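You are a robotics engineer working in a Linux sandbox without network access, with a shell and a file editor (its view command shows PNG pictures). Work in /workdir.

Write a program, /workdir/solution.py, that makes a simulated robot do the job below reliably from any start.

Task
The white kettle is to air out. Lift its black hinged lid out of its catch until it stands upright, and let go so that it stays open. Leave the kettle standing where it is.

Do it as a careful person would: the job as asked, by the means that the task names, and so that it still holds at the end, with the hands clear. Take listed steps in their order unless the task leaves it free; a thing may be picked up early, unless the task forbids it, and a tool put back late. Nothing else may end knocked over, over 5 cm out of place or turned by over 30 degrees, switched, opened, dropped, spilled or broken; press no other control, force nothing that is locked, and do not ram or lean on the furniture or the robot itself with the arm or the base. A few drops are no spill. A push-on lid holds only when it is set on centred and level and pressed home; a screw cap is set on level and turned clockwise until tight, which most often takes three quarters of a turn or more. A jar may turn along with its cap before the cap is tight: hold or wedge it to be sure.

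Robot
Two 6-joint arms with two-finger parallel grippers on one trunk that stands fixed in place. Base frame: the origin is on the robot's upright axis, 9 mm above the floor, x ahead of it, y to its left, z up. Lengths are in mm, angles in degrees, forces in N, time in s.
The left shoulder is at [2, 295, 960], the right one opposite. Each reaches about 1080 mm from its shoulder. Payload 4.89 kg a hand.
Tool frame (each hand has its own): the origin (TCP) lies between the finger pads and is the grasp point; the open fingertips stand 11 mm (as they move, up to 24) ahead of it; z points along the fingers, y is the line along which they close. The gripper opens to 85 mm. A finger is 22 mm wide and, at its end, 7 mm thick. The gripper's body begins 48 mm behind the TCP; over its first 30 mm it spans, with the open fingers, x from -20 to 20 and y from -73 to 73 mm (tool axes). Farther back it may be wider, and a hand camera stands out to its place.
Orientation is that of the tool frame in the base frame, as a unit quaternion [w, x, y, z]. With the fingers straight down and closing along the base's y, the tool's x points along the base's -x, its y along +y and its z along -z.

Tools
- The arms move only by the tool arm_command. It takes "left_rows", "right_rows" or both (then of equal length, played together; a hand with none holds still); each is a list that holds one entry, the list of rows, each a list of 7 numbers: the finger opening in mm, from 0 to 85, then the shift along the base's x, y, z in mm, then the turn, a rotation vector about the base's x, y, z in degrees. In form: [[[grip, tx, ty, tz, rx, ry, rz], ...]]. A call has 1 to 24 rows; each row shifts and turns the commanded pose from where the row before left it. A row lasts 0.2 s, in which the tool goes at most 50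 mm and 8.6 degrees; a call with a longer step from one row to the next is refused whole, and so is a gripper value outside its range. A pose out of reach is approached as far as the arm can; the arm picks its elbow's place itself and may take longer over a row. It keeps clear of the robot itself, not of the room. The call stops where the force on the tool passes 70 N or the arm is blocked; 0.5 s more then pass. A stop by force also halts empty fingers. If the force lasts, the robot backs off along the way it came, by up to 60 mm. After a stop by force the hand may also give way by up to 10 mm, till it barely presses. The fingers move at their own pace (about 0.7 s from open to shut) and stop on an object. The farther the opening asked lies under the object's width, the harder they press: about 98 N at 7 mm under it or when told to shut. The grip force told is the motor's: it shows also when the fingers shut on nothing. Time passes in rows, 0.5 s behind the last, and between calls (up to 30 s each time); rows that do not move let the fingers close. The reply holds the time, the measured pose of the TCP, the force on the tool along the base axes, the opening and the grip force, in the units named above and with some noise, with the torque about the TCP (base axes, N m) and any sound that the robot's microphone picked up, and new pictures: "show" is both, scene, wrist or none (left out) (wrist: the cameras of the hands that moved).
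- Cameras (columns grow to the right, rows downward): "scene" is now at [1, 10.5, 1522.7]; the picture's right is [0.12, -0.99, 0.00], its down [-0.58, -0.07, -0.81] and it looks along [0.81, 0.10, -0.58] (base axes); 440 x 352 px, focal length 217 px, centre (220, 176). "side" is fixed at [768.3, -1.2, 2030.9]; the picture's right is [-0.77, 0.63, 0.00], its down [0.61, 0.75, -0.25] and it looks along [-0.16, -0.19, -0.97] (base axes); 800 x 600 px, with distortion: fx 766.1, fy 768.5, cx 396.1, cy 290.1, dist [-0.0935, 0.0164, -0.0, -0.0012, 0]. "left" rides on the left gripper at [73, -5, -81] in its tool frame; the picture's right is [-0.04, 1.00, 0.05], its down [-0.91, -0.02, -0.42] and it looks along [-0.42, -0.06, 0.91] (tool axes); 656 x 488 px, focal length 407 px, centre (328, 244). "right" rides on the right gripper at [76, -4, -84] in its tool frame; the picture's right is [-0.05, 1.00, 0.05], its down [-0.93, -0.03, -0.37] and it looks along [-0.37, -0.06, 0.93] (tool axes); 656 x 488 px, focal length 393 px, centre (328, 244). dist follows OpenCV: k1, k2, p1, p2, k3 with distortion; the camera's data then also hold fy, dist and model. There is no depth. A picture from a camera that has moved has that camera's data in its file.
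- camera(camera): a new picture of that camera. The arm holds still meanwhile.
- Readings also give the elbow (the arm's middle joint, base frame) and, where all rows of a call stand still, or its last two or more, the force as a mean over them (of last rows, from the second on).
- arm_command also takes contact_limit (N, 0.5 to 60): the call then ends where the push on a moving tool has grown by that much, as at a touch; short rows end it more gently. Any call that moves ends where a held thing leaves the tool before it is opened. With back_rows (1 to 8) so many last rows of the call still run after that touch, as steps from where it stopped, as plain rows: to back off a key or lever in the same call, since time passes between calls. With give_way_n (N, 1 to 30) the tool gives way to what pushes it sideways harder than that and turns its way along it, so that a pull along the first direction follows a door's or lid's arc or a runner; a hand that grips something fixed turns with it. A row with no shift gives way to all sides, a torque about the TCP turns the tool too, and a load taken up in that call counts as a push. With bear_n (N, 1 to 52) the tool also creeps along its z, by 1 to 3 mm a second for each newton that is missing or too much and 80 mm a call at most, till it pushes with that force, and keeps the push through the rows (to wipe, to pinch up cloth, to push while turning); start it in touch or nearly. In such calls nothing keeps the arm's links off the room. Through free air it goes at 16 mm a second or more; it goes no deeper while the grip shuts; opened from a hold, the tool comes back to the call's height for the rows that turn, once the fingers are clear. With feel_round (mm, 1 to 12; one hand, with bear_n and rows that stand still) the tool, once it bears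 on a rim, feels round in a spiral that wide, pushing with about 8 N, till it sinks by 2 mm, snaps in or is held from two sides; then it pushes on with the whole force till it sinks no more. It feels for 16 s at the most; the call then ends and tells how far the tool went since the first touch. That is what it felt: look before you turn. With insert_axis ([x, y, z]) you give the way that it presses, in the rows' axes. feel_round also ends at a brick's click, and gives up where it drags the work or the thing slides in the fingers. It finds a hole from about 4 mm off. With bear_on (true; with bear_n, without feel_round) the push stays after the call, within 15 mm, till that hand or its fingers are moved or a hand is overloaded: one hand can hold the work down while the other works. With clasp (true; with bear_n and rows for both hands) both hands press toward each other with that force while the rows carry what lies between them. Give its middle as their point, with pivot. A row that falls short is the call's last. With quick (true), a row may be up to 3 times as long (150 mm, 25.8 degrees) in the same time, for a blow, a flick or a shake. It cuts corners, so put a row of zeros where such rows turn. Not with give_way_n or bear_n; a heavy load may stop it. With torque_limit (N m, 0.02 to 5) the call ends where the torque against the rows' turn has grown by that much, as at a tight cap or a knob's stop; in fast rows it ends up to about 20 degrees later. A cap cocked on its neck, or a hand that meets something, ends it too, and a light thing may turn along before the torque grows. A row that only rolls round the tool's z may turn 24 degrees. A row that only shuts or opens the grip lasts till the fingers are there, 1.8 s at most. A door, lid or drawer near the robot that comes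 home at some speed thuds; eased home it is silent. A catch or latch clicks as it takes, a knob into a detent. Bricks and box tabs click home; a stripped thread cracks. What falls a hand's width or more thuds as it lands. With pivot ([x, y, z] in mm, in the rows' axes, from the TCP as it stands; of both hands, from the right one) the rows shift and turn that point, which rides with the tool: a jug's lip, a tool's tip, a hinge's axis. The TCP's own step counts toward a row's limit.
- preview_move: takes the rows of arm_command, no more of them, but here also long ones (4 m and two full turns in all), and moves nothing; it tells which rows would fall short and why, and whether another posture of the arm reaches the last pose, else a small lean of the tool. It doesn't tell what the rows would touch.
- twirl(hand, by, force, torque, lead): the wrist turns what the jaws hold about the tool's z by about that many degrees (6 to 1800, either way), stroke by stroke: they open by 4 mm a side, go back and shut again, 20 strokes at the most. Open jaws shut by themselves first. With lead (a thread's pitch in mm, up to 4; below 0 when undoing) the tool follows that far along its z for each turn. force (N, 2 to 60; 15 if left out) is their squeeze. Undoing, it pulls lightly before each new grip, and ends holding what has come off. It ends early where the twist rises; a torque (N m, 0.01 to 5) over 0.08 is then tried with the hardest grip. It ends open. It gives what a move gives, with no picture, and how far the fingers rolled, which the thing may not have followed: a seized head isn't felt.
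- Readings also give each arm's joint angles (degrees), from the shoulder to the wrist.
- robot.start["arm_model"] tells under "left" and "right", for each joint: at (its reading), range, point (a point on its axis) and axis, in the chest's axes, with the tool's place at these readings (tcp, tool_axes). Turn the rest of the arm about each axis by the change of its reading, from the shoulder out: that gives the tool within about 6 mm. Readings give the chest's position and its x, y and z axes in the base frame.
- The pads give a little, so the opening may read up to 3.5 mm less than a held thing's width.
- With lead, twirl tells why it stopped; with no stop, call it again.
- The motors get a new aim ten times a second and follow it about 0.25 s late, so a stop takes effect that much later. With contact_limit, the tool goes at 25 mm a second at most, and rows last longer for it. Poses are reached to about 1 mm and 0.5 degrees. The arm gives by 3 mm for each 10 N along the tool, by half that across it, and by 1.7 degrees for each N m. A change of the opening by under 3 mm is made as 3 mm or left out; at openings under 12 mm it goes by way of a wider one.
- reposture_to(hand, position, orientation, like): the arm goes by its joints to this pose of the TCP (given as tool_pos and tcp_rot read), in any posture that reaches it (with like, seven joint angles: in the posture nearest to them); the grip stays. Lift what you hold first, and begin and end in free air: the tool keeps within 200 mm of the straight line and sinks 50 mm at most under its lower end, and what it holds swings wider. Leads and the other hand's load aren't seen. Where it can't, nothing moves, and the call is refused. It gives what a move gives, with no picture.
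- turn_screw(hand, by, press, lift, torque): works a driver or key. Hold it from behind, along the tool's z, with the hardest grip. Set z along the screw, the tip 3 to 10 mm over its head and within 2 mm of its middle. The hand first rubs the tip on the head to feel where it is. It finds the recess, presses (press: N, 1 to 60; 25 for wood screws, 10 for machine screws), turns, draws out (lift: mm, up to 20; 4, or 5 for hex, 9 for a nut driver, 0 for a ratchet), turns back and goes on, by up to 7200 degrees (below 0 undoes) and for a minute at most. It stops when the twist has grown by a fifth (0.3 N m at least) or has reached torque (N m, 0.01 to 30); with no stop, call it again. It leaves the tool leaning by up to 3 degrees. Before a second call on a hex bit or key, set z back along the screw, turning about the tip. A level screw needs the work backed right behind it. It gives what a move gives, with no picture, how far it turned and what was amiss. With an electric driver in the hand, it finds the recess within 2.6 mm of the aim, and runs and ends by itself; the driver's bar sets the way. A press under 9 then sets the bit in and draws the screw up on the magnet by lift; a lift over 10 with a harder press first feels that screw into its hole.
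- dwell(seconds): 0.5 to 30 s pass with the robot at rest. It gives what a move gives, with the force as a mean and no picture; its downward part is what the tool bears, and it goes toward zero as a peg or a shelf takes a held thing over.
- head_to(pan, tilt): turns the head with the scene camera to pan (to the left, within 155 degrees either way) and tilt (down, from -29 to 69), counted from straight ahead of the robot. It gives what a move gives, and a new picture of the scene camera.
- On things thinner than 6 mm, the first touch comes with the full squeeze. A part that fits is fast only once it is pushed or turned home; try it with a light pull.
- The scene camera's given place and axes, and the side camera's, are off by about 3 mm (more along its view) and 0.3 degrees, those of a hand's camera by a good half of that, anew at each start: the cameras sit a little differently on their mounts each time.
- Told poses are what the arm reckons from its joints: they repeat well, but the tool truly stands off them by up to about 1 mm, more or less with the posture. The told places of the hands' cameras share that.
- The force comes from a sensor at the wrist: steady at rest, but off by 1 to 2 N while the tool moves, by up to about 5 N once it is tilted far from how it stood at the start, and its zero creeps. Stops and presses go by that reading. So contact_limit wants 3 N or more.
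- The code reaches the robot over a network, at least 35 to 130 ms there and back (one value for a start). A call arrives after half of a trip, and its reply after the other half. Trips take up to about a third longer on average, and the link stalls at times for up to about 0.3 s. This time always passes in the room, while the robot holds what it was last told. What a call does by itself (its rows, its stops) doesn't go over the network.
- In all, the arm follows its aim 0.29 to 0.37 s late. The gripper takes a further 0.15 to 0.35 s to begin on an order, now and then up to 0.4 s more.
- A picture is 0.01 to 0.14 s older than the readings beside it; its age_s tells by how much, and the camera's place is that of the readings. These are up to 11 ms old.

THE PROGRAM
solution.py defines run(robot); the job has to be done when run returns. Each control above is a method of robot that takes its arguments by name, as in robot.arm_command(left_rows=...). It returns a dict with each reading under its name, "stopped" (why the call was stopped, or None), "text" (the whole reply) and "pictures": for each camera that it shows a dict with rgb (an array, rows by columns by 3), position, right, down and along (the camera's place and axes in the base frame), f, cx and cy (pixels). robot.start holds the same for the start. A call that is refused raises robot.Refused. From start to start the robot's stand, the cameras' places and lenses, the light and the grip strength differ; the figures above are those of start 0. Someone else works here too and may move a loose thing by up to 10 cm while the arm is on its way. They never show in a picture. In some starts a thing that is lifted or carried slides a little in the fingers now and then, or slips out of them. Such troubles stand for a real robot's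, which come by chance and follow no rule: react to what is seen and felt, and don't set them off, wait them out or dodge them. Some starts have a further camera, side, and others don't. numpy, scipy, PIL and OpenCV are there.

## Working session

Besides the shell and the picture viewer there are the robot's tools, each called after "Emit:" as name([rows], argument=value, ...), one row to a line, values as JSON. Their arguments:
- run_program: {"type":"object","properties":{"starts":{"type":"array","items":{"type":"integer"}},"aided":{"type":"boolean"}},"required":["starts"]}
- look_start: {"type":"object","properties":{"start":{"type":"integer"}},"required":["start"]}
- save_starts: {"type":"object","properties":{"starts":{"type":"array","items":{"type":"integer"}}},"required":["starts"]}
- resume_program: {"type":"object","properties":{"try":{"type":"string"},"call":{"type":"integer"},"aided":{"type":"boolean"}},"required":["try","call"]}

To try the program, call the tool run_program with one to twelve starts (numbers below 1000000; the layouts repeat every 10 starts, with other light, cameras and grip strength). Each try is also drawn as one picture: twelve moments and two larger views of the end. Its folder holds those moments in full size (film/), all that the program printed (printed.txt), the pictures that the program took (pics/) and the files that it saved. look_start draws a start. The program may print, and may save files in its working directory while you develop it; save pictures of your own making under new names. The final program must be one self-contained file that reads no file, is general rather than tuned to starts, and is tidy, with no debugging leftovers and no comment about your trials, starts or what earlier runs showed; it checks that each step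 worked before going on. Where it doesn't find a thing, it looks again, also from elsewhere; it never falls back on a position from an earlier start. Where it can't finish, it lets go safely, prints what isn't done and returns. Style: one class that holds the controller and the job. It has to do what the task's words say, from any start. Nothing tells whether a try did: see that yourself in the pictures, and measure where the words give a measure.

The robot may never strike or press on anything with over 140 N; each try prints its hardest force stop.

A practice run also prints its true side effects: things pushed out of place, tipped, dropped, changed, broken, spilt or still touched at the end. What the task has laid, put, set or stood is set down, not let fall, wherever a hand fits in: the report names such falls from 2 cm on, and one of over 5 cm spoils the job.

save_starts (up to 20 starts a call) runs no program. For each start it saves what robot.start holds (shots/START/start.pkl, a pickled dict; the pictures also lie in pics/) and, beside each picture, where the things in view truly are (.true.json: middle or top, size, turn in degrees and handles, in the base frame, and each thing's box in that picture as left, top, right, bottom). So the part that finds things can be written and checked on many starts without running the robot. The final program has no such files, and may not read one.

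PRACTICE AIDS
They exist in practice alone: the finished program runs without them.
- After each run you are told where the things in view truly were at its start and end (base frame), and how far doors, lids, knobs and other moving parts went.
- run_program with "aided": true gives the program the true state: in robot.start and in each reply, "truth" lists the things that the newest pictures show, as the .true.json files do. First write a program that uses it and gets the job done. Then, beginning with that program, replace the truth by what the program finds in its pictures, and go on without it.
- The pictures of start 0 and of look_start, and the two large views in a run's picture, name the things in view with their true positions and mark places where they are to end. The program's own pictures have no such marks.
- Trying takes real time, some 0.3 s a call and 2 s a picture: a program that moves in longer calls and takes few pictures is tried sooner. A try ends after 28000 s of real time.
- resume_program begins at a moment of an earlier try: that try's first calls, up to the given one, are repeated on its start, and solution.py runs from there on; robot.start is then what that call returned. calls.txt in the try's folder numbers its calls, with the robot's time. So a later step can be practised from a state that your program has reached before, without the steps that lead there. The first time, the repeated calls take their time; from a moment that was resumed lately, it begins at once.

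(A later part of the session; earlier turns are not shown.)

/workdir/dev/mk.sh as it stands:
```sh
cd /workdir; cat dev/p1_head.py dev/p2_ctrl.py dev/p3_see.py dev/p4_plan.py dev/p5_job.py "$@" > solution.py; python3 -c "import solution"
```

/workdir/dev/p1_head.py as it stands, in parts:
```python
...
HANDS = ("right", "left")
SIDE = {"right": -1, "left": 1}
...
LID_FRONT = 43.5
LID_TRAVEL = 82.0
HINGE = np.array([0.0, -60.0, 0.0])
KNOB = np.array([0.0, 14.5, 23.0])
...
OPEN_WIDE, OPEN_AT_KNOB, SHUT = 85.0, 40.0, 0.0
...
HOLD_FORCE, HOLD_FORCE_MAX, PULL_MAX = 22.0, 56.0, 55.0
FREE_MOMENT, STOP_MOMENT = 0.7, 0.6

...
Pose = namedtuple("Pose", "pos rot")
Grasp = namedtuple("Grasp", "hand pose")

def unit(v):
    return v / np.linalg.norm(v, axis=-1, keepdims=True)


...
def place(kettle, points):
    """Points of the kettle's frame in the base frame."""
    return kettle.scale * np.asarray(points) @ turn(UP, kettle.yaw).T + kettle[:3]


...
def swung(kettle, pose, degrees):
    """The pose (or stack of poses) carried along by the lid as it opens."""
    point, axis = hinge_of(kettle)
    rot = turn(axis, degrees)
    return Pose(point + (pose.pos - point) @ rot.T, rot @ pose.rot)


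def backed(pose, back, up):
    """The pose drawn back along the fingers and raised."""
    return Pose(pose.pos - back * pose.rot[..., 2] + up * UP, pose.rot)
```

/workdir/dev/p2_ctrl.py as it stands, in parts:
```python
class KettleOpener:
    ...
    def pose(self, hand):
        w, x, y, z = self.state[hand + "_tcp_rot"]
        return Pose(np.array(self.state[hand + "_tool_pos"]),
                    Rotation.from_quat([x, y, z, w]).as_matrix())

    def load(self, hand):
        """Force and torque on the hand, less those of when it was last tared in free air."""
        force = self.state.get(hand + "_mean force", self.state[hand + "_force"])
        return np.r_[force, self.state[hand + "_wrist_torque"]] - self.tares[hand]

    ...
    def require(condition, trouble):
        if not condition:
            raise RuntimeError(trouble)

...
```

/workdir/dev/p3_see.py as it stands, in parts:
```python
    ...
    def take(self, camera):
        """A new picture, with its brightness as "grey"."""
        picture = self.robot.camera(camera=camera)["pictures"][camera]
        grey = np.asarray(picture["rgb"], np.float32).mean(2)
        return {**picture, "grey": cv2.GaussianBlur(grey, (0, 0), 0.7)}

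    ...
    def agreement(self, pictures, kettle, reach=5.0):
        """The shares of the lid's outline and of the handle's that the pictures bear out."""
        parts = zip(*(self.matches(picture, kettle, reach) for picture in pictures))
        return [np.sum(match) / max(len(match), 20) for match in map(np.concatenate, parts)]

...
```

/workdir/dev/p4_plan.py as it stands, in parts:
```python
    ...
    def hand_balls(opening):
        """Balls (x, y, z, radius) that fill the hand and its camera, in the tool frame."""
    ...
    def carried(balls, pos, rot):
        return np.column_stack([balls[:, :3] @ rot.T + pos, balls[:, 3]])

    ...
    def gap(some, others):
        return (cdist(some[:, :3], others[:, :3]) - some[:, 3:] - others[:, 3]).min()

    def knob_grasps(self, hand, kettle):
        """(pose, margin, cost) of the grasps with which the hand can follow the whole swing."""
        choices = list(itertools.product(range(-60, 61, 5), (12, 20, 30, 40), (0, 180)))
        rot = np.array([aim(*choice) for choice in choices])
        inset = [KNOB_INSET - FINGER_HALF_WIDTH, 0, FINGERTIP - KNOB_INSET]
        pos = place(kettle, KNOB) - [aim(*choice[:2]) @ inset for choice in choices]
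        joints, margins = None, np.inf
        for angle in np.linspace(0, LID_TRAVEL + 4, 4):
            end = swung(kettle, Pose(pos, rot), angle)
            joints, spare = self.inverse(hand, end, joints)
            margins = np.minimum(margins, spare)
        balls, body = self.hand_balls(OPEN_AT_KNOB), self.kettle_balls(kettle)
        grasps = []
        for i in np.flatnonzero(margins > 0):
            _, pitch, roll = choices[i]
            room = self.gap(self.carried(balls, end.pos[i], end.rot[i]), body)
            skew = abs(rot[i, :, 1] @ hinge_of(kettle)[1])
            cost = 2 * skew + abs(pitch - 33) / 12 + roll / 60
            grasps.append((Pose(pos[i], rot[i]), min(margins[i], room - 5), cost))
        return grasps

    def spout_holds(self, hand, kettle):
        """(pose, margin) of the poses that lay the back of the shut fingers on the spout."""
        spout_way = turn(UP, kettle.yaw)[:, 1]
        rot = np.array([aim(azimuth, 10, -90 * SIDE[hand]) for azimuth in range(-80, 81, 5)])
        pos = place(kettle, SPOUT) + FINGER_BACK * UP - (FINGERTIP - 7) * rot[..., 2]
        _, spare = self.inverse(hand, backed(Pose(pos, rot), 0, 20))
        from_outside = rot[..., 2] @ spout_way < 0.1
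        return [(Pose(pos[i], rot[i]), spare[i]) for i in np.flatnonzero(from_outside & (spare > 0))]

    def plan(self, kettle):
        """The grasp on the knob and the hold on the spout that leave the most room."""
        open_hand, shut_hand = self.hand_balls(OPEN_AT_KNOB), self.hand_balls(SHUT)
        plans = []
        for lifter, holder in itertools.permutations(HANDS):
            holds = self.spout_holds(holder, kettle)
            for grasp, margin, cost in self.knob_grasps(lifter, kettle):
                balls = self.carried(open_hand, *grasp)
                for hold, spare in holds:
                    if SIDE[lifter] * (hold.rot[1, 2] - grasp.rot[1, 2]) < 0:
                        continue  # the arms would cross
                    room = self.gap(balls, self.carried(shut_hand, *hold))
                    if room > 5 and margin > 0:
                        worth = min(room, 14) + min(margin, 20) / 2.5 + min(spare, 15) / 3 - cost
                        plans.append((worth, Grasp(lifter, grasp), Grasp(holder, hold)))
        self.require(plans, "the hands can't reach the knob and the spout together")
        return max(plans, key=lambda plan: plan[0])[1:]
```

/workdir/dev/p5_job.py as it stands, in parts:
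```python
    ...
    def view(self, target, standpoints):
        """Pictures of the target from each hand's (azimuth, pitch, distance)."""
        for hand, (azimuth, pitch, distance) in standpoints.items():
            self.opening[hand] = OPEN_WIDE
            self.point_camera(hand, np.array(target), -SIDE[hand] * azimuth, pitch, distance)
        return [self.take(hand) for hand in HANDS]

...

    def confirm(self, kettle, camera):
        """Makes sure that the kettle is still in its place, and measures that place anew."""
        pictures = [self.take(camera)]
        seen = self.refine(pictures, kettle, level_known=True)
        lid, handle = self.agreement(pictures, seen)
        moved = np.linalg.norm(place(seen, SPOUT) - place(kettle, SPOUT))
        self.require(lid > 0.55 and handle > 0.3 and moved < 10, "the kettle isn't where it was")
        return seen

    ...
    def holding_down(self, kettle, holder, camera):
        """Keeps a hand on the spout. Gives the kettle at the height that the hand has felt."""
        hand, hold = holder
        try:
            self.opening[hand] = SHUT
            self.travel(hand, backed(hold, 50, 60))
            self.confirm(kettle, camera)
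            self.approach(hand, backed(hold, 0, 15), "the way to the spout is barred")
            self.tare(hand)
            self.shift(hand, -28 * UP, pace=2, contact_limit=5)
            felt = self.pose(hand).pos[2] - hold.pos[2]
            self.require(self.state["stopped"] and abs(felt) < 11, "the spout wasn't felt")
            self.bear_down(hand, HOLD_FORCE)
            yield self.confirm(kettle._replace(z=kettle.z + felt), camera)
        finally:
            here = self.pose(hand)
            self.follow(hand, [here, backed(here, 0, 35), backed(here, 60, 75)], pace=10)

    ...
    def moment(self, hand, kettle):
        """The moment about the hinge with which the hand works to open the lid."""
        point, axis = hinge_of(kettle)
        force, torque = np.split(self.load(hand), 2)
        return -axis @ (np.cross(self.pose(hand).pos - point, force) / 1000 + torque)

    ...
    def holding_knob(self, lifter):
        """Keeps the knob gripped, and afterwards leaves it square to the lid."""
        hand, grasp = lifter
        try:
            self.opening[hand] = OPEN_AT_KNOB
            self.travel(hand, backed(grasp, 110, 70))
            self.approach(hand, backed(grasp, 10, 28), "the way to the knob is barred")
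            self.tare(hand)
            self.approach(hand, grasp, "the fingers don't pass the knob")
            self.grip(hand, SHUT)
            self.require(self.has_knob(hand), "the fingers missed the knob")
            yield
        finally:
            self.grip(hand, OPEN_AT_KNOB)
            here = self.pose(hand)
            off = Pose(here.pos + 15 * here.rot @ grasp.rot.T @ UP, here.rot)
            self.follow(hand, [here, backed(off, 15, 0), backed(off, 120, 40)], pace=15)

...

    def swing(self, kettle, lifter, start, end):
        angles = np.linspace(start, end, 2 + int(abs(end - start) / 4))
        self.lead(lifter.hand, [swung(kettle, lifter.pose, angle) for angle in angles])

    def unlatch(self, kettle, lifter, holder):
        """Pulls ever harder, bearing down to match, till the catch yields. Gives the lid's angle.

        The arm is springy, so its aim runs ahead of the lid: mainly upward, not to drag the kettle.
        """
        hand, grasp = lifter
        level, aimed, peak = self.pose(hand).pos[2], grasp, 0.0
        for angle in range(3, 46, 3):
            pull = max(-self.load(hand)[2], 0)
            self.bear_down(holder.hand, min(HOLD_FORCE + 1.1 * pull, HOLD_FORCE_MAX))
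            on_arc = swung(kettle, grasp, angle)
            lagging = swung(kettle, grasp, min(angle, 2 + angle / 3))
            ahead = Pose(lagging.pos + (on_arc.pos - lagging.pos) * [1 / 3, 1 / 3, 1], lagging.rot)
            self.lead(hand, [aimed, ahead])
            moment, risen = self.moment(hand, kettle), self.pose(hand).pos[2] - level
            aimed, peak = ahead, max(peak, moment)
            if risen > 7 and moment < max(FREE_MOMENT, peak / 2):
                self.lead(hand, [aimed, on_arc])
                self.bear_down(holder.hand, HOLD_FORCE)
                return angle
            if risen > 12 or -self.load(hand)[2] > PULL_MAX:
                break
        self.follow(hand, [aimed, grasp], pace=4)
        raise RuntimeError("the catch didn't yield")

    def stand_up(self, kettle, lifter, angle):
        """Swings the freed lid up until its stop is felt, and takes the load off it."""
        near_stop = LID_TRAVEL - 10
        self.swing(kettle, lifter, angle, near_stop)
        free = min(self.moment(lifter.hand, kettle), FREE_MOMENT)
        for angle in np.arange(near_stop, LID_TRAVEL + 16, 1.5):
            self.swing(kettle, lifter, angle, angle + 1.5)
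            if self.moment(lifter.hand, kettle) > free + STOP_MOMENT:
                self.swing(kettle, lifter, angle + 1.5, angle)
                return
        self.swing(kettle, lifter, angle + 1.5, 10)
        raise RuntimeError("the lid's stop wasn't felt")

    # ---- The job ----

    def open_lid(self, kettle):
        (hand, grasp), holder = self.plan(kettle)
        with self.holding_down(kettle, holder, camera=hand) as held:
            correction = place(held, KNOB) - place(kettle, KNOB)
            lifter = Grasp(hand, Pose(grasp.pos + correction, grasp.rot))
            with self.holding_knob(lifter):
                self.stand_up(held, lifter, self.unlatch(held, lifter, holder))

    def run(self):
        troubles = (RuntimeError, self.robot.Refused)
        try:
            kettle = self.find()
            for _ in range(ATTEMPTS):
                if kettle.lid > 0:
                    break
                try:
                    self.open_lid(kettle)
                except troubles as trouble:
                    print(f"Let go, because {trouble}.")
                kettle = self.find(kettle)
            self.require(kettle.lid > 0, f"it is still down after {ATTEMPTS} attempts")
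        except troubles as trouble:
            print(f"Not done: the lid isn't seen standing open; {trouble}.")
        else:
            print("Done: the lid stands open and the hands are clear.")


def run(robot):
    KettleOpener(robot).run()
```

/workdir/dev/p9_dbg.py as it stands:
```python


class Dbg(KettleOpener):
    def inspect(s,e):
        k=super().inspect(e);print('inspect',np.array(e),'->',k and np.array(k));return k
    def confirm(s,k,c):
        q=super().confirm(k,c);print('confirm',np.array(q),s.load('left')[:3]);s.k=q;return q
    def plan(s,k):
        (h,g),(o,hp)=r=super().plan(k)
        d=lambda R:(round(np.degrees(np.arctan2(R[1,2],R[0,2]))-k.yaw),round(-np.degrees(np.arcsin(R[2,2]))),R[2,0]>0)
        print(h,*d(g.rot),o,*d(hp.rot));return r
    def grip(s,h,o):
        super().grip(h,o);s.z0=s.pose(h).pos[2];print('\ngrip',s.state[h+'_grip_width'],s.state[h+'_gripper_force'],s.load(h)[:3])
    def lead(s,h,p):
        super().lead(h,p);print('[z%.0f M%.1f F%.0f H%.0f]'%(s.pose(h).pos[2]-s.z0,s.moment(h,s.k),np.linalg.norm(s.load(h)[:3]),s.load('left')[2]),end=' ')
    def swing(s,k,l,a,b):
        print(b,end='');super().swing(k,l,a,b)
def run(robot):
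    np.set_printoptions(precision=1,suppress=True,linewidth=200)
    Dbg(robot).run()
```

```bash
cd /workdir; python3 - <<'E'
def sub(f,*pairs):
    s=open(f).read()
    for a,b in pairs:
        assert s.count(a)==1,(f,a,s.count(a));s=s.replace(a,b)
    open(f,'w').write(s)
sub('dev/p1_head.py',('LID_TRAVEL = 82.0\n','LID_AJAR, LID_FREE, LID_TRAVEL = 6.0, 24.0, 82.0\n'),('0.7, 0.6','0.7, 0.5'))
sub('dev/p4_plan.py',
('''    def knob_grasps(self, hand, kettle):
        """(pose, margin, cost) of the grasps with which the hand can follow the whole swing."""''',
'''    def knob_grasps(self, hand, kettle, travel):
        """The grasps on the knob with which the hand can follow the lid so many degrees."""'''),
('np.linspace(0, LID_TRAVEL + 4, 4)','np.linspace(0, travel + 4, 4)'),
('''            cost = 2 * skew + abs(pitch - 33) / 12 + roll / 60
            grasps.append((Pose(pos[i], rot[i]), min(margins[i], room - 5), cost))
''','''            worth = min(margins[i], room - 5, 20) / 2.5 - 2 * skew - abs(pitch - 33) / 12 - roll / 60
            if room > 5:
                grasps.append(Grasp(hand, Pose(pos[i], rot[i]), worth))
'''),
('"""(pose, margin) of the poses that lay','"""The holds that lay'),
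('''        return [(Pose(pos[i], rot[i]), spare[i]) for i in np.flatnonzero(from_outside & (spare > 0))]''',
'''        return [Grasp(hand, Pose(pos[i], rot[i]), min(spare[i], 15) / 3)
                for i in np.flatnonzero(from_outside & (spare > 0))]'''))
s=open('dev/p4_plan.py').read()
s=s[:s.index('    def plan(')]+'''    def plan(self, kettle, travel):
        """The grasp on the knob and the hold on the spout that leave the most room, if any."""
        open_hand, shut_hand = self.hand_balls(OPEN_AT_KNOB), self.hand_balls(SHUT)
        best, best_worth = None, -np.inf
        for hand, other in itertools.permutations(HANDS):
            holders = self.spout_holds(other, kettle)
            for lifter in self.knob_grasps(hand, kettle, travel):
                balls = self.carried(open_hand, *lifter.pose)
                for holder in holders:
                    if SIDE[hand] * (holder.pose.rot[1, 2] - lifter.pose.rot[1, 2]) < 0:
                        continue  # the arms would cross
                    room = self.gap(balls, self.carried(shut_hand, *holder.pose))
                    worth = min(room, 14) + lifter.worth + holder.worth
                    if room > 5 and worth > best_worth:
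                        best, best_worth = (lifter, holder), worth
        return best

'''
open('dev/p4_plan.py','w').write(s)
sub('dev/p1_head.py',('"hand pose")','"hand pose worth")'))
sub('dev/p5_job.py',
('''    def confirm(self, kettle, camera):''','''    def confirm(self, kettle, pictures):'''),
('''        pictures = [self.take(camera)]
''',''),
('lid > 0.55 and handle > 0.3','lid > 0.4 and handle > 0.3'),
('self.confirm(kettle, camera)','self.confirm(kettle, [self.take(camera)])'),
('+ felt), camera)','+ felt), [self.take(camera)])'),
('hand, hold = holder','hand, hold, _ = holder'),
('backed(hold, 50, 60)','backed(hold, 50, 80)'),
('backed(here, 60, 75)','backed(here, 60, 80)'),
('''        hand, grasp = lifter
        try''','''        hand, grasp, _ = lifter
        try'''),
('''        hand, grasp = lifter
        level''','''        hand, grasp, _ = lifter
        level'''),
('''                self.swing(kettle, lifter, angle + 1.5, angle)
                return
        self.swing(kettle, lifter, angle + 1.5, 10)
        raise RuntimeError("the lid's stop wasn't felt")
''','''                break
        self.swing(kettle, lifter, angle + 1.5, angle)
'''),
('LID_TRAVEL + 16','LID_TRAVEL + 14'))
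s=open('dev/p5_job.py').read()
s=s[:s.index('    def open_lid(')]+'''    def open_lid(self, kettle):
        """Frees the lid with both hands, and stands it up in the same grasp if that reaches."""
        in_one_go = self.plan(kettle, LID_TRAVEL)
        plan = in_one_go or self.plan(kettle, LID_FREE)
        self.require(plan, "the hands can't reach the knob and the spout together")
        lifter, holder = plan
        with self.holding_down(kettle, holder, camera=lifter.hand) as held:
            correction = place(held, KNOB) - place(kettle, KNOB)
            lifter = lifter._replace(pose=Pose(lifter.pose.pos + correction, lifter.pose.rot))
            with self.holding_knob(lifter):
                angle = self.unlatch(held, lifter, holder)
                if in_one_go:
                    self.stand_up(held, lifter, angle)
                    return
                self.swing(held, lifter, angle, LID_AJAR)
        self.open_freed_lid(held)

    def open_freed_lid(self, kettle):
        """Stands up, with one hand, a lid that lies loose on top of its catch."""
        kettle = self.confirm(kettle, self.view(kettle[:3], dict.fromkeys(HANDS, (28, 45, 520))))
        grasps = [grasp for hand in HANDS for grasp in self.knob_grasps(hand, kettle, LID_TRAVEL)]
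        self.require(grasps, "neither hand can follow the lid's swing")
        lifter = max(grasps, key=lambda grasp: grasp.worth)
        with self.holding_knob(lifter):
            self.swing(kettle, lifter, 0, LID_AJAR)
            if self.moment(lifter.hand, kettle) > FREE_MOMENT:
                self.swing(kettle, lifter, LID_AJAR, 0)
                raise RuntimeError("the lid is back in its catch")
            self.stand_up(kettle, lifter, LID_AJAR)

'''+s[s.index('    def run(self)'):]
open('dev/p5_job.py','w').write(s)
sub('dev/p9_dbg.py',('''    def plan(s,k):
        (h,g),(o,hp)=r=super().plan(k)
''','''    def plan(s,k,t):
        r=super().plan(k,t)
        if not r:return r
        (h,g,_),(o,hp,_)=r
'''),("print('confirm',np.array(q),","print('confirm',np.array(q),np.round(s.agreement(c,q),2).tolist(),"))
E
cat > dev/p9_two.py <<'E'
class Two(Dbg):
    far=False
    def plan(s,k,t):
        if t>50:return None
        s.far=True;r=super().plan(k,t);s.far=False;return r
    def knob_grasps(s,h,k,t):
        G=super().knob_grasps(h,k,t)
        if k.yaw>0:return G
        if s.far:return [g for g in G if np.degrees(np.arctan2(g.pose.rot[1,2],g.pose.rot[0,2]))-k.yaw>43]
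        return G if h=='left' else []
def run(robot):
    np.set_printoptions(precision=1,suppress=True,linewidth=200)
    Two(robot).run()
E
sh dev/mk.sh dev/p9_dbg.py dev/p9_two.py
```

```text
(no output)
```

Emit:
run_program(starts=[13,17,0,8])

```text
start 13: the program ran to its end; ended at 173 s after 86 calls; force stops 0; side effects: none; picture: runs/012_start13/film.png
truly, at the start (base frame, mm): kettle lid middle [942.0, -44.0, 1106.0], turned to -0.0 degrees (shut 0.0, open 82.0)
truly, at the end (base frame, mm): kettle lid middle [902.0, -95.0, 1164.0], turned to 82.0 degrees (shut 0.0, open 82.0); kettle middle [915.0, -77.0, 1005.0], turned -126.0 degrees; kettle switch middle [822.0, -40.0, 930.0], turned to 0.0 degrees (shut 0.0, open 14.0); mug middle [1143.0, -188.0, 1456.0], turned -149.0 degrees; mug middle [1184.0, -27.0, 1456.0], turned -60.0 degrees
truly, parts that move: kettle lid turns from 0 (shut) to 82 (open) degrees: -0 at the start, -0 to 82 on the way, 82 at the end; kettle switch turns from 0 (shut) to 14 (open) degrees: -0 at the start, -0 to -0 on the way, 0 at the end; dishwasher program dial turns from 0 (shut) to 240 (open) degrees: 0 at the start, 0 to 0 on the way, 0 at the end; dishwasher power button slides from 0 (shut) to 2 (open) mm: -0 at the start, -0 to -0 on the way, -0 at the end; dishwasher start button slides from 0 (shut) to 2 (open) mm: -0 at the start, -0 to -0 on the way, -0 at the end
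inspect [ 938.9  -43.8 1109.4  -35.2    1.     0. ] -> [ 941.2  -43.3 1108.8  -35.6    1.     0. ]
right 91 40 True left -24 10 False
confirm [ 940.7  -43.5 1108.8  -35.7    1.     0. ] [0.91, 0.96] [-1.5 -0.2  1.1]
confirm [ 941.7  -43.5 1107.   -35.6    1.     0. ] [0.89, 0.95] [ 4.7 -1.6 20.6]

grip 22.8 78.8 [ 0.4 -0.4  0.2]
[z-1 M0.4 F6 H21] [z-1 M1.6 F18 H28] [z-1 M2.6 F31 H42] [z20 M0.1 F11 H53] [z22 M-0.0 F10 H52] 6.0[z16 M0.0 F7 H22] 
grip 39.6 0.0 [-0.8 -1.7 -2.6]
confirm [ 942.   -44.3 1107.   -36.8    1.     0. ] [0.69, 0.8] [ 1.1  0.7 -0.4]

grip 23.3 79.1 [ 0.5 -0.2 -0.1]
6.0[z8 M0.1 F3 H-2] 72.0[z50 M0.4 F11 H-10] 73.5[z49 M0.5 F11 H-11] 75.0[z50 M0.5 F10 H-10] 76.5[z49 M0.4 F9 H-8] 78.0[z48 M0.7 F10 H-10] 79.5[z47 M0.9 F13 H-13] 81.0[z47 M0.8 F12 H-12] 82.5[z48 M0.8 F14 H-13] 84.0[z46 M0.8 F13 H-12] 85.5[z46 M0.7 F13 H-12] 87.0[z45 M0.5 F12 H-12] 88.5[z45 M0.4 F12 H-11] 90.0[z45 M0.6 F9 H-9] 91.5[z44 M0.7 F8 H-6] 93.0[z44 M0.7 F6 H-3] 94.5[z44 M0.7 F5 H0] 96.0[z43 M0.9 F6 H2] 94.5[z44 M0.5 F7 H1] 
grip 40.3 0.1 [ 1.3  4.2 -1.4]
inspect [ 941.2  -43.3 1108.8  -35.6    1.     0. ] -> [ 932.9  -53.  1105.6  -35.5    1.    82. ]
Done: the lid stands open and the hands are clear.

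start 17: the program ran to its end; ended at 140 s after 68 calls; force stops 0; side effects: none; picture: runs/012_start17/film.png
truly, at the start (base frame, mm): kettle lid middle [872.0, 112.0, 1115.0], turned to -0.0 degrees (shut 0.0, open 82.0)
truly, at the end (base frame, mm): kettle lid middle [838.0, 70.0, 1172.0], turned to 81.9 degrees (shut 0.0, open 82.0); kettle middle [851.0, 88.0, 1014.0], turned -127.0 degrees; kettle switch middle [760.0, 128.0, 938.0], turned to 0.0 degrees (shut 0.0, open 14.0); mug middle [1107.0, 78.0, 1464.0], turned -121.0 degrees
truly, parts that move: kettle lid turns from 0 (shut) to 82 (open) degrees: -0 at the start, -0 to 82 on the way, 81.9 at the end; kettle switch turns from 0 (shut) to 14 (open) degrees: -0 at the start, -0 to -0 on the way, 0 at the end; dishwasher power button slides from 0 (shut) to 2 (open) mm: -0 at the start, -0 to -0 on the way, -0 at the end; dishwasher program dial turns from 0 (shut) to 240 (open) degrees: 0 at the start, 0 to 0 on the way, 0 at the end
inspect [ 871.4  112.8 1114.   -37.6    1.     0. ] -> [ 874.9  114.4 1114.2  -38.4    1.     0. ]
right 43 30 True left -12 10 False
confirm [ 875.4  114.5 1114.2  -38.5    1.     0. ] [0.92, 0.94] [-3.3  4.3  0.6]
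confirm [ 874.7  114.3 1115.4  -38.5    1.     0. ] [0.94, 0.94] [ 5.   0.  18.1]

grip 23.6 68.4 [-0.2  0.5  0.5]
[z4 M0.0 F2 H18] [z6 M0.0 F6 H24] [z8 M-0.0 F9 H28] [z12 M0.0 F4 H28] 6.0[z8 M0.2 F1 H21] 
grip 39.9 0.0 [-1.   0.2  0.7]
confirm [ 872.5  113.3 1115.4  -37.8    1.     0. ] [0.69, 0.78] [ 2.6 -3.3  1. ]

grip 23.2 68.8 [-1.4 -0.9  0. ]
6.0[z8 M-0.0 F5 H-4] 72.0[z49 M-0.1 F7 H-7] 73.5[z49 M-0.1 F7 H-6] 75.0[z48 M-0.1 F7 H-7] 76.5[z48 M-0.1 F6 H-6] 78.0[z47 M-0.1 F6 H-5] 79.5[z47 M-0.1 F6 H-5] 81.0[z46 M0.4 F7 H-6] 79.5[z47 M-0.1 F7 H-7] 
grip 39.5 0.1 [ 0.4 -2.9 -1.3]
inspect [ 874.9  114.4 1114.2  -38.4    1.     0. ] -> [ 870.3  110.8 1115.1  -37.4    1.    82. ]
Done: the lid stands open and the hands are clear.

start 0: the program ran to its end; ended at 165 s after 73 calls; force stops 0; side effects: none; picture: runs/012_start0/film.png
truly, at the start (base frame, mm): kettle lid middle [893.0, -104.0, 1105.0], turned to -0.0 degrees (shut 0.0, open 82.0)
truly, at the end (base frame, mm): kettle lid middle [861.0, -141.0, 1163.0], turned to 81.9 degrees (shut 0.0, open 82.0); kettle middle [875.0, -125.0, 1004.0], turned -133.0 degrees; kettle switch middle [788.0, -77.0, 928.0], turned to 0.0 degrees (shut 0.0, open 14.0); mug middle [1144.0, -98.0, 1454.0], turned -83.0 degrees; sponge middle [923.0, -325.0, 923.0]; mug middle [1141.0, -265.0, 1454.0], turned -89.0 degrees
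truly, parts that move: kettle lid turns from 0 (shut) to 82 (open) degrees: -0 at the start, -0 to 82 on the way, 81.9 at the end; kettle switch turns from 0 (shut) to 14 (open) degrees: -0 at the start, -0 to -0 on the way, 0 at the end; dishwasher program dial turns from 0 (shut) to 240 (open) degrees: 0 at the start, 0 to 0 on the way, 0 at the end; dishwasher start button slides from 0 (shut) to 2 (open) mm: -0 at the start, -0 to -0 on the way, -0 at the end
inspect [ 897.7 -101.7 1103.9  -43.9    1.     0. ] -> [ 896.6 -102.1 1104.9  -44.2    1.     0. ]
right 94 40 True left -21 10 False
confirm [ 896.3 -102.5 1104.9  -44.3    1.     0. ] [0.94, 0.88] [ 4.4 -5.   4.7]
confirm [ 896.  -102.7 1105.5  -44.3    1.     0. ] [0.94, 0.87] [ 6.2 -2.3 23.3]

grip 23.2 97.1 [-3.9  0.2 -0.1]
[z-0 M0.7 F6 H23] [z4 M0.2 F8 H23] [z6 M0.1 F10 H29] [z9 M0.1 F10 H29] [z14 M-0.0 F5 H29] 6.0[z8 M0.2 F5 H23] 
grip 40.3 0.1 [-0.2 -0.3  0.3]
confirm [ 897.4 -102.4 1105.5  -42.7    1.     0. ] [0.68, 0.92] [-0.9  1.3 -0.8]

grip 23.5 98.0 [-2.4 -0.8  0.1]
6.0[z8 M0.1 F4 H-2] 72.0[z48 M0.4 F5 H-5] 73.5[z48 M0.4 F6 H-6] 75.0[z48 M0.3 F6 H-6] 76.5[z48 M0.3 F6 H-6] 78.0[z47 M0.4 F5 H-5] 79.5[z46 M0.5 F5 H-5] 81.0[z46 M1.0 F4 H-4] 79.5[z47 M0.4 F5 H-5] 
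grip 40.0 0.4 [ 0.3 -0.1 -0.8]
inspect [ 896.6 -102.1 1104.9  -44.2    1.     0. ] -> [ 899.8 -103.5 1099.6  -42.3    1.    82. ]
Done: the lid stands open and the hands are clear.

start 8: the program ran to its end; ended at 128 s after 68 calls; force stops 0; side effects: none; picture: runs/012_start8/film.png
truly, at the start (base frame, mm): kettle lid middle [912.0, 18.0, 1112.0], turned to -0.0 degrees (shut 0.0, open 82.0)
truly, at the end (base frame, mm): kettle lid middle [942.0, -26.0, 1169.0], turned to 82.0 degrees (shut 0.0, open 82.0); kettle middle [932.0, -6.0, 1011.0], turned -65.0 degrees; kettle switch middle [855.0, -68.0, 935.0], turned to 0.0 degrees (shut 0.0, open 14.0); mug middle [1163.0, 74.0, 1461.0], turned -55.0 degrees
truly, parts that move: kettle lid turns from 0 (shut) to 82 (open) degrees: -0 at the start, -0 to 82 on the way, 82 at the end; kettle switch turns from 0 (shut) to 14 (open) degrees: -0 at the start, -0 to -0 on the way, 0 at the end; dishwasher program dial turns from 0 (shut) to 240 (open) degrees: 0 at the start, 0 to 0 on the way, 0 at the end; dishwasher power button slides from 0 (shut) to 2 (open) mm: -0 at the start, -0 to -0 on the way, -0 at the end; dishwasher start button slides from 0 (shut) to 2 (open) mm: -0 at the start, -0 to -0 on the way, -0 at the end
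inspect [ 909.8   20.4 1114.2   27.1    1.     0. ] -> [ 910.3   22.  1113.4   26.5    1.     0. ]
right -27 40 True left -82 10 False
confirm [ 910.6   21.8 1113.4   26.6    1.     0. ] [0.92, 0.75] [ 0.6  2.6 -4.8]
confirm [ 910.5   22.1 1113.    26.6    1.     0. ] [0.91, 0.75] [ 3.2 -0.2 23.4]

grip 23.7 88.6 [ 0.  -3.   0.5]
[z0 M0.9 F5 H24] [z0 M1.3 F10 H24] [z1 M1.6 F16 H33] [z13 M0.1 F11 H38] [z18 M0.1 F6 H38] 6.0[z10 M-0.0 F6 H21] 
grip 40.0 0.1 [-0.  -1.3 -1.9]
confirm [ 913.7   21.3 1113.    27.9    1.     0. ] [0.58, 0.75] [-1.5 -2.4  1.3]

grip 22.7 88.4 [ 0.2 -1.   0.7]
6.0[z8 M0.0 F1 H1] 72.0[z54 M0.1 F7 H1] 73.5[z54 M0.1 F6 H1] 75.0[z54 M0.1 F5 H1] 76.5[z54 M0.1 F6 H1] 78.0[z54 M0.2 F5 H1] 79.5[z52 M0.4 F6 H1] 81.0[z52 M0.6 F7 H1] 82.5[z51 M0.6 F8 H1] 81.0[z52 M0.4 F7 H1] 
grip 40.3 0.0 [-2.4 -1.4 -0.5]
inspect [ 910.3   22.  1113.4   26.5    1.     0. ] -> [ 920.8   22.7 1113.6   25.3    1.    82. ]
Done: the lid stands open and the hands are clear.
```

```bash
cd /workdir; cat > dev/sub.py <<'E'
def sub(f,*pairs):
    s=open(f).read()
    for a,b in pairs:
        assert s.count(a)==1,(f,a,s.count(a));s=s.replace(a,b)
    open(f,'w').write(s)
def between(f,a,b,new):
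    s=open(f).read();i=s.index(a);j=s.index(b,i);open(f,'w').write(s[:i]+new+s[j:])
E
python3 - <<'E'
import sys;sys.path.insert(0,'dev');from sub import *
f='dev/p5_job.py'
between(f,'    def swing(','    def unlatch(','''    def swing(self, kettle, lifter, start, end):
        """Leads the knob along the lid's arc, giving way to any force across that arc."""
        angles = np.linspace(start, end, 2 + int(abs(end - start) / 4))
        first, *others = [swung(kettle, lifter.pose, angle) for angle in angles]
        along, force = unit(others[0].pos - first.pos), self.load(lifter.hand)[:3]
        give = np.clip(0.25 * (force - (force @ along) * along), -3, 3)
        self.lead(lifter.hand, [first] + [Pose(pos + give, rot) for pos, rot in others])

''')
between(f,'    def stand_up(','    # ---- The job','''    def stand_up(self, kettle, lifter, start, limit):
        """Swings the freed lid up until its stop is felt, and takes the load off it."""
        near_stop, step = LID_TRAVEL - 10, 1.5
        stages = np.linspace(start, near_stop, 5)
        for angle, next_angle in zip(stages, stages[1:]):
            self.swing(kettle, lifter, angle, next_angle)
        free = min(self.moment(lifter.hand, kettle), FREE_MOMENT)
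        for angle in np.arange(near_stop, limit, step):
            self.swing(kettle, lifter, angle, angle + step)
            if self.moment(lifter.hand, kettle) > free + STOP_MOMENT:
                break
        self.swing(kettle, lifter, angle + step, angle)

''')
sub(f,('self.stand_up(held, lifter, angle)','self.stand_up(held, lifter, angle, limit=LID_TRAVEL + 14)'),('self.stand_up(kettle, lifter, LID_AJAR)','self.stand_up(kettle, lifter, LID_AJAR, limit=LID_TRAVEL)'))
sub('dev/p9_dbg.py',("print(b,end='')","print('%.0f'%b,end='')"))
E
cat > dev/p9_mix.py <<'E'
class Faulty(Dbg):
    n=0;looks=0
    def detect(s,p):
        s.looks+=1;k=super().detect(p);print('detect',k and np.array(k))
        if s.mode=='look' and s.looks<4:return None
        return k
    def open_lid(s,k):
        s.n+=1
        if s.mode=='look' and s.n==1:k=k._replace(x=k.x+20,y=k.y-70)
        if s.mode=='look' and s.n==2:k=k._replace(y=k.y+25)
        super().open_lid(k)
    def lead(s,h,p):
        global PULL_MAX
        PULL_MAX=12 if s.mode=='slip' and s.n==1 else 55
        super().lead(h,p)
    def swing(s,k,l,a,b):
        if s.mode=='slip' and s.n==2 and b>50:
            s.grip(l.hand,60);s.grip(l.hand,0)
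        super().swing(k,l,a,b)
def run(robot):
    np.set_printoptions(precision=1,suppress=True,linewidth=200)
    s=Faulty(robot);s.mode=MODE;s.run()
E
sh dev/mk.sh dev/p9_dbg.py dev/p9_two.py
```

```text
(no output)
```

Emit:
run_program(starts=[13,8,7])

```text
start 13: the program ran to its end; ended at 163 s after 79 calls; force stops 0; side effects: none; picture: runs/013_start13/film.png
truly, at the start (base frame, mm): kettle lid middle [942.0, -44.0, 1106.0], turned to -0.0 degrees (shut 0.0, open 82.0)
truly, at the end (base frame, mm): kettle lid middle [911.0, -84.0, 1164.0], turned to 81.8 degrees (shut 0.0, open 82.0); kettle middle [924.0, -67.0, 1005.0], turned -127.0 degrees; kettle switch middle [832.0, -28.0, 930.0], turned to 0.0 degrees (shut 0.0, open 14.0); mug middle [1143.0, -188.0, 1456.0], turned -149.0 degrees; mug middle [1184.0, -27.0, 1456.0], turned -60.0 degrees
truly, parts that move: kettle lid turns from 0 (shut) to 82 (open) degrees: -0 at the start, -0 to 82 on the way, 81.8 at the end; kettle switch turns from 0 (shut) to 14 (open) degrees: -0 at the start, -0 to -0 on the way, 0 at the end; dishwasher program dial turns from 0 (shut) to 240 (open) degrees: 0 at the start, 0 to 0 on the way, 0 at the end; dishwasher power button slides from 0 (shut) to 2 (open) mm: -0 at the start, -0 to -0 on the way, -0 at the end; dishwasher start button slides from 0 (shut) to 2 (open) mm: -0 at the start, -0 to -0 on the way, -0 at the end
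inspect [ 939.7  -44.2 1109.4  -35.5    1.     0. ] -> [ 941.1  -43.4 1109.1  -35.7    1.     0. ]
right 91 40 True left -24 10 False
confirm [ 940.4  -43.8 1109.1  -35.7    1.     0. ] [0.91, 0.96] [-0.3 -0.1  0.7]
confirm [ 941.3  -43.7 1107.3  -35.7    1.     0. ] [0.89, 0.96] [ 4.9 -1.4 20.4]

grip 22.8 79.1 [ 0.3 -0.3  0.4]
[z-0 M0.4 F5 H21] [z-0 M1.8 F18 H27] [z-0 M2.7 F32 H41] [z20 M0.1 F10 H53] [z22 M-0.0 F10 H53] 6[z16 M0.0 F6 H24] 
grip 40.8 0.1 [-0.7 -1.1 -1.8]
confirm [ 942.1  -44.5 1107.3  -36.6    1.     0. ] [0.71, 0.82] [ 1.   1.6 -0.6]

grip 23.5 79.0 [ 0.3 -0.2 -0.2]
6[z8 M0.1 F2 H1] 22[z26 M0.2 F3 H-3] 39[z40 M0.3 F3 H-3] 56[z47 M0.4 F6 H-5] 72[z47 M0.5 F3 H-2] 74[z46 M0.5 F3 H-1] 75[z46 M0.5 F4 H-0] 76[z46 M0.5 F3 H1] 78[z45 M0.4 F3 H1] 80[z45 M0.7 F5 H-0] 81[z45 M1.1 F4 H2] 80[z45 M0.7 F5 H1] 
grip 40.1 0.2 [1.2 3.6 0.1]
inspect [ 941.1  -43.4 1109.1  -35.7    1.     0. ] -> [ 941.7  -43.2 1106.9  -36.4    1.    82. ]
Done: the lid stands open and the hands are clear.

start 8: the program ran to its end; ended at 127 s after 69 calls; force stops 0; side effects: none; picture: runs/013_start8/film.png
truly, at the start (base frame, mm): kettle lid middle [912.0, 18.0, 1112.0], turned to -0.0 degrees (shut 0.0, open 82.0)
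truly, at the end (base frame, mm): kettle lid middle [935.0, -27.0, 1169.0], turned to 81.7 degrees (shut 0.0, open 82.0); kettle middle [925.0, -7.0, 1011.0], turned -64.0 degrees; kettle switch middle [849.0, -71.0, 935.0], turned to 0.0 degrees (shut 0.0, open 14.0); mug middle [1163.0, 74.0, 1461.0], turned -55.0 degrees
truly, parts that move: kettle lid turns from 0 (shut) to 82 (open) degrees: -0 at the start, -0 to 82 on the way, 81.7 at the end; kettle switch turns from 0 (shut) to 14 (open) degrees: -0 at the start, -0 to -0 on the way, 0 at the end; dishwasher program dial turns from 0 (shut) to 240 (open) degrees: 0 at the start, 0 to 0 on the way, 0 at the end; dishwasher power button slides from 0 (shut) to 2 (open) mm: -0 at the start, -0 to -0 on the way, -0 at the end
inspect [ 909.7   20.4 1113.9   27.2    1.     0. ] -> [ 910.1   22.2 1114.1   26.5    1.     0. ]
right -27 40 True left -82 10 False
confirm [ 909.9   21.9 1114.1   26.7    1.     0. ] [0.92, 0.76] [ 1.4  2.8 -5.6]
confirm [ 910.6   22.1 1113.    26.6    1.     0. ] [0.92, 0.74] [ 2.4  2.1 21.2]

grip 23.7 88.6 [ 0.4 -3.8 -0.2]
[z0 M0.9 F7 H22] [z1 M1.4 F13 H31] [z10 M0.1 F10 H36] [z14 M0.1 F6 H36] 6[z9 M0.0 F5 H21] 
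grip 40.0 0.1 [ 0.  -1.2 -1.8]
confirm [ 913.3   21.4 1113.    27.7    1.     0. ] [0.57, 0.76] [-1.3 -2.1  0.9]

grip 23.0 88.7 [-0.2 -1.3  0.2]
6[z8 M0.0 F1 H1] 22[z28 M0.0 F2 H1] 39[z43 M-0.0 F3 H1] 56[z51 M0.0 F5 H1] 72[z53 M0.2 F4 H1] 74[z52 M0.2 F2 H1] 75[z52 M0.1 F3 H1] 76[z52 M0.1 F2 H1] 78[z51 M0.1 F3 H1] 80[z51 M0.1 F2 H1] 81[z51 M0.8 F2 H1] 80[z51 M0.2 F3 H1] 
grip 40.3 0.0 [-2.5 -1.8  0.2]
inspect [ 910.1   22.2 1114.1   26.5    1.     0. ] -> [ 911.9   21.6 1114.1   27.     1.    82. ]
Done: the lid stands open and the hands are clear.

start 7: the program ran to its end; ended at 134 s after 70 calls; force stops 0; side effects: none; picture: runs/013_start7/film.png
truly, at the start (base frame, mm): kettle lid middle [872.0, 113.0, 1115.0], turned to -0.0 degrees (shut 0.0, open 82.0)
truly, at the end (base frame, mm): kettle lid middle [840.0, 72.0, 1172.0], turned to 82.0 degrees (shut 0.0, open 82.0); kettle middle [853.0, 90.0, 1014.0], turned -126.0 degrees; kettle switch middle [760.0, 127.0, 938.0], turned to 0.0 degrees (shut 0.0, open 14.0); mug middle [1107.0, 78.0, 1464.0], turned -121.0 degrees
truly, parts that move: kettle lid turns from 0 (shut) to 82 (open) degrees: -0 at the start, -0 to 82 on the way, 82 at the end; kettle switch turns from 0 (shut) to 14 (open) degrees: -0 at the start, -0 to -0 on the way, 0 at the end; dishwasher program dial turns from 0 (shut) to 240 (open) degrees: 0 at the start, 0 to 0 on the way, 0 at the end; dishwasher power button slides from 0 (shut) to 2 (open) mm: -0 at the start, -0 to -0 on the way, -0 at the end
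inspect [ 873.6  116.  1114.4  -38.2    1.     0. ] -> [ 874.4  114.2 1112.2  -38.3    1.     0. ]
right 43 30 True left -12 10 False
confirm [ 873.9  113.8 1112.2  -38.3    1.     0. ] [0.91, 0.92] [ 2.  -1.6 -2.3]
confirm [ 872.4  113.9 1116.2  -38.4    1.     0. ] [0.93, 0.94] [ 1.9  1.4 21.3]

grip 23.7 45.1 [0.1 1.3 1. ]
[z3 M0.1 F4 H21] [z5 M0.1 F3 H21] [z7 M0.0 F7 H21] [z11 M0.0 F3 H21] 6[z7 M0.0 F3 H21] 
grip 40.4 0.0 [0.9 0.8 1.1]
confirm [ 874.2  115.2 1116.2  -38.4    1.     0. ] [0.62, 0.77] [ 1.6 -1.  -1.4]

grip 23.7 45.4 [-1.8 -1.9 -0.6]
6[z7 M0.1 F4 H-4] 22[z25 M-0.0 F4 H-3] 39[z38 M-0.0 F3 H-3] 56[z46 M-0.1 F4 H-3] 72[z46 M-0.2 F3 H-3] 74[z46 M-0.3 F2 H-1] 75[z46 M-0.2 F2 H-1] 76[z45 M-0.2 F2 H2] 78[z45 M-0.3 F1 H1] 80[z44 M-0.3 F1 H1] 81[z44 M0.0 F2 H1] 82[z44 M0.2 F2 H2] 81[z44 M-0.3 F1 H-1] 
grip 40.4 0.0 [ 1.7 -0.5 -1.7]
inspect [ 874.4  114.2 1112.2  -38.3    1.     0. ] -> [ 872.3  114.  1112.5  -36.     1.    82. ]
Done: the lid stands open and the hands are clear.
```

```bash
cd /workdir; sed -i "s/s.mode=MODE/s.mode='slip' if abs(robot.start['left_tool_pos'][0]-LX)<1.5 else 'look';print(s.mode)/" dev/p9_mix.py; python3 -c "
import pickle;print('LX=%f'%pickle.load(open('shots/13/start.pkl','rb'))['left_tool_pos'][0])" >> dev/p9_mix.py; tail -3 dev/p9_mix.py; sh dev/mk.sh dev/p9_dbg.py dev/p9_mix.py
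```

```text
    np.set_printoptions(precision=1,suppress=True,linewidth=200)
    s=Faulty(robot);s.mode='slip' if abs(robot.start['left_tool_pos'][0]-LX)<1.5 else 'look';print(s.mode);s.run()
LX=375.400000
```

Emit:
run_program(starts=[13,4])

```text
start 13: the program ran to its end; ended at 71 s after 38 calls; force stops 0; side effects: none; picture: runs/014_start13/film.png
truly, at the start (base frame, mm): kettle lid middle [942.0, -44.0, 1106.0], turned to -0.0 degrees (shut 0.0, open 82.0)
truly, at the end (base frame, mm): kettle lid middle [941.0, -45.0, 1106.0], turned to -0.0 degrees (shut 0.0, open 82.0); kettle middle [924.0, -67.0, 1005.0], turned -126.0 degrees; kettle switch middle [832.0, -30.0, 930.0], turned to 0.0 degrees (shut 0.0, open 14.0); mug middle [1184.0, -27.0, 1456.0], turned -60.0 degrees; mug middle [1143.0, -188.0, 1456.0], turned -149.0 degrees; hand towel middle [1158.0, 122.0, 1523.0], its own corners [[1049.0, 170.0, 1352.0], [1273.0, 91.0, 1345.0], [1266.0, 93.0, 1373.0], [1043.0, 166.0, 1388.0]], 8% lying open; red kalanchoe middle [1163.0, 19.0, 1063.0], turned -89.0 degrees
truly, parts that move: kettle lid turns from 0 (shut) to 82 (open) degrees: -0 at the start, -0 to 0.1 on the way, -0 at the end; kettle switch turns from 0 (shut) to 14 (open) degrees: -0 at the start, -0 to -0 on the way, 0 at the end; dishwasher program dial turns from 0 (shut) to 240 (open) degrees: 0 at the start, 0 to 0 on the way, 0 at the end
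slip
detect [ 939.6  -44.2 1109.5  -35.5    1.     0. ]
detect [ 941.1  -43.4 1108.6  -35.7    1.     0. ]
inspect [ 939.6  -44.2 1109.5  -35.5    1.     0. ] -> [ 941.1  -43.4 1108.6  -35.7    1.     0. ]
right 16 30 True left -24 10 False
confirm [ 940.8  -43.5 1108.6  -35.7    1.     0. ] [0.92, 0.96] [-0.9 -0.7  1.3]
confirm [ 941.8  -43.5 1107.1  -35.6    1.     0. ] [0.9, 0.95] [ 4.5  0.  21.4]

grip 22.8 78.8 [1.5 2.  0.2]
[z-0 M1.1 F8 H23] [z-0 M1.4 F13 H26] [z0 M1.9 F17 H31] 
grip 39.6 0.1 [-0.2  0.1 -0.7]
Let go, because the catch didn't yield.
Not done: the lid isn't seen standing open; the left arm was stopped on its way.

start 4: the program ran to its end; ended at 23 s after 11 calls; force stops 1, the hardest at 80 N; side effects: none; picture: runs/014_start4/film.png
truly, at the start (base frame, mm): kettle lid middle [912.0, 84.0, 1117.0], turned to -0.0 degrees (shut 0.0, open 82.0)
truly, at the end (base frame, mm): kettle lid middle [912.0, 84.0, 1117.0], turned to -0.0 degrees (shut 0.0, open 82.0); kettle switch middle [803.0, 65.0, 940.0], turned to -0.0 degrees (shut 0.0, open 14.0); kettle middle [902.0, 57.0, 1016.0], turned -109.0 degrees
truly, parts that move: kettle lid turns from 0 (shut) to 82 (open) degrees: -0 at the start, -0 to -0 on the way, -0 at the end; kettle switch turns from 0 (shut) to 14 (open) degrees: -0 at the start, -0 to -0 on the way, -0 at the end
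look
detect [ 913.6   85.1 1116.6  -17.4    1.     0. ]
detect [ 914.4   85.4 1115.5  -17.4    1.     0. ]
Not done: the lid isn't seen standing open; the right arm was stopped on its way.
```

```bash
cd /workdir; tail -8 runs/014_start13/calls.txt | cut -c1-400; tail -7 runs/014_start4/calls.txt | cut -c1-400; ls runs/014_start4 runs/014_start4/film
```

```text
31 56.4 s arm_command
32 57.6 s arm_command
33 58.8 s arm_command
34 60.0 s arm_command
35 62.1 s arm_command
36 64.9 s arm_command
37 68.2 s arm_command
38 70.7 s arm_command
5 16.1 s camera
6 16.2 s camera
7 18.4 s arm_command
8 20.0 s arm_command
9 20.1 s camera
10 20.2 s camera
11 22.8 s arm_command
runs/014_start4:
calls.txt
film
film.png
pics
printed.txt
solution.py

runs/014_start4/film:
00_0s.png
01_0s.png
02_6s.png
03_6s.png
04_6s.png
05_14s.png
06_14s.png
07_20s.png
08_20s.png
09_20s.png
10_23s.png
11_23s.png
```

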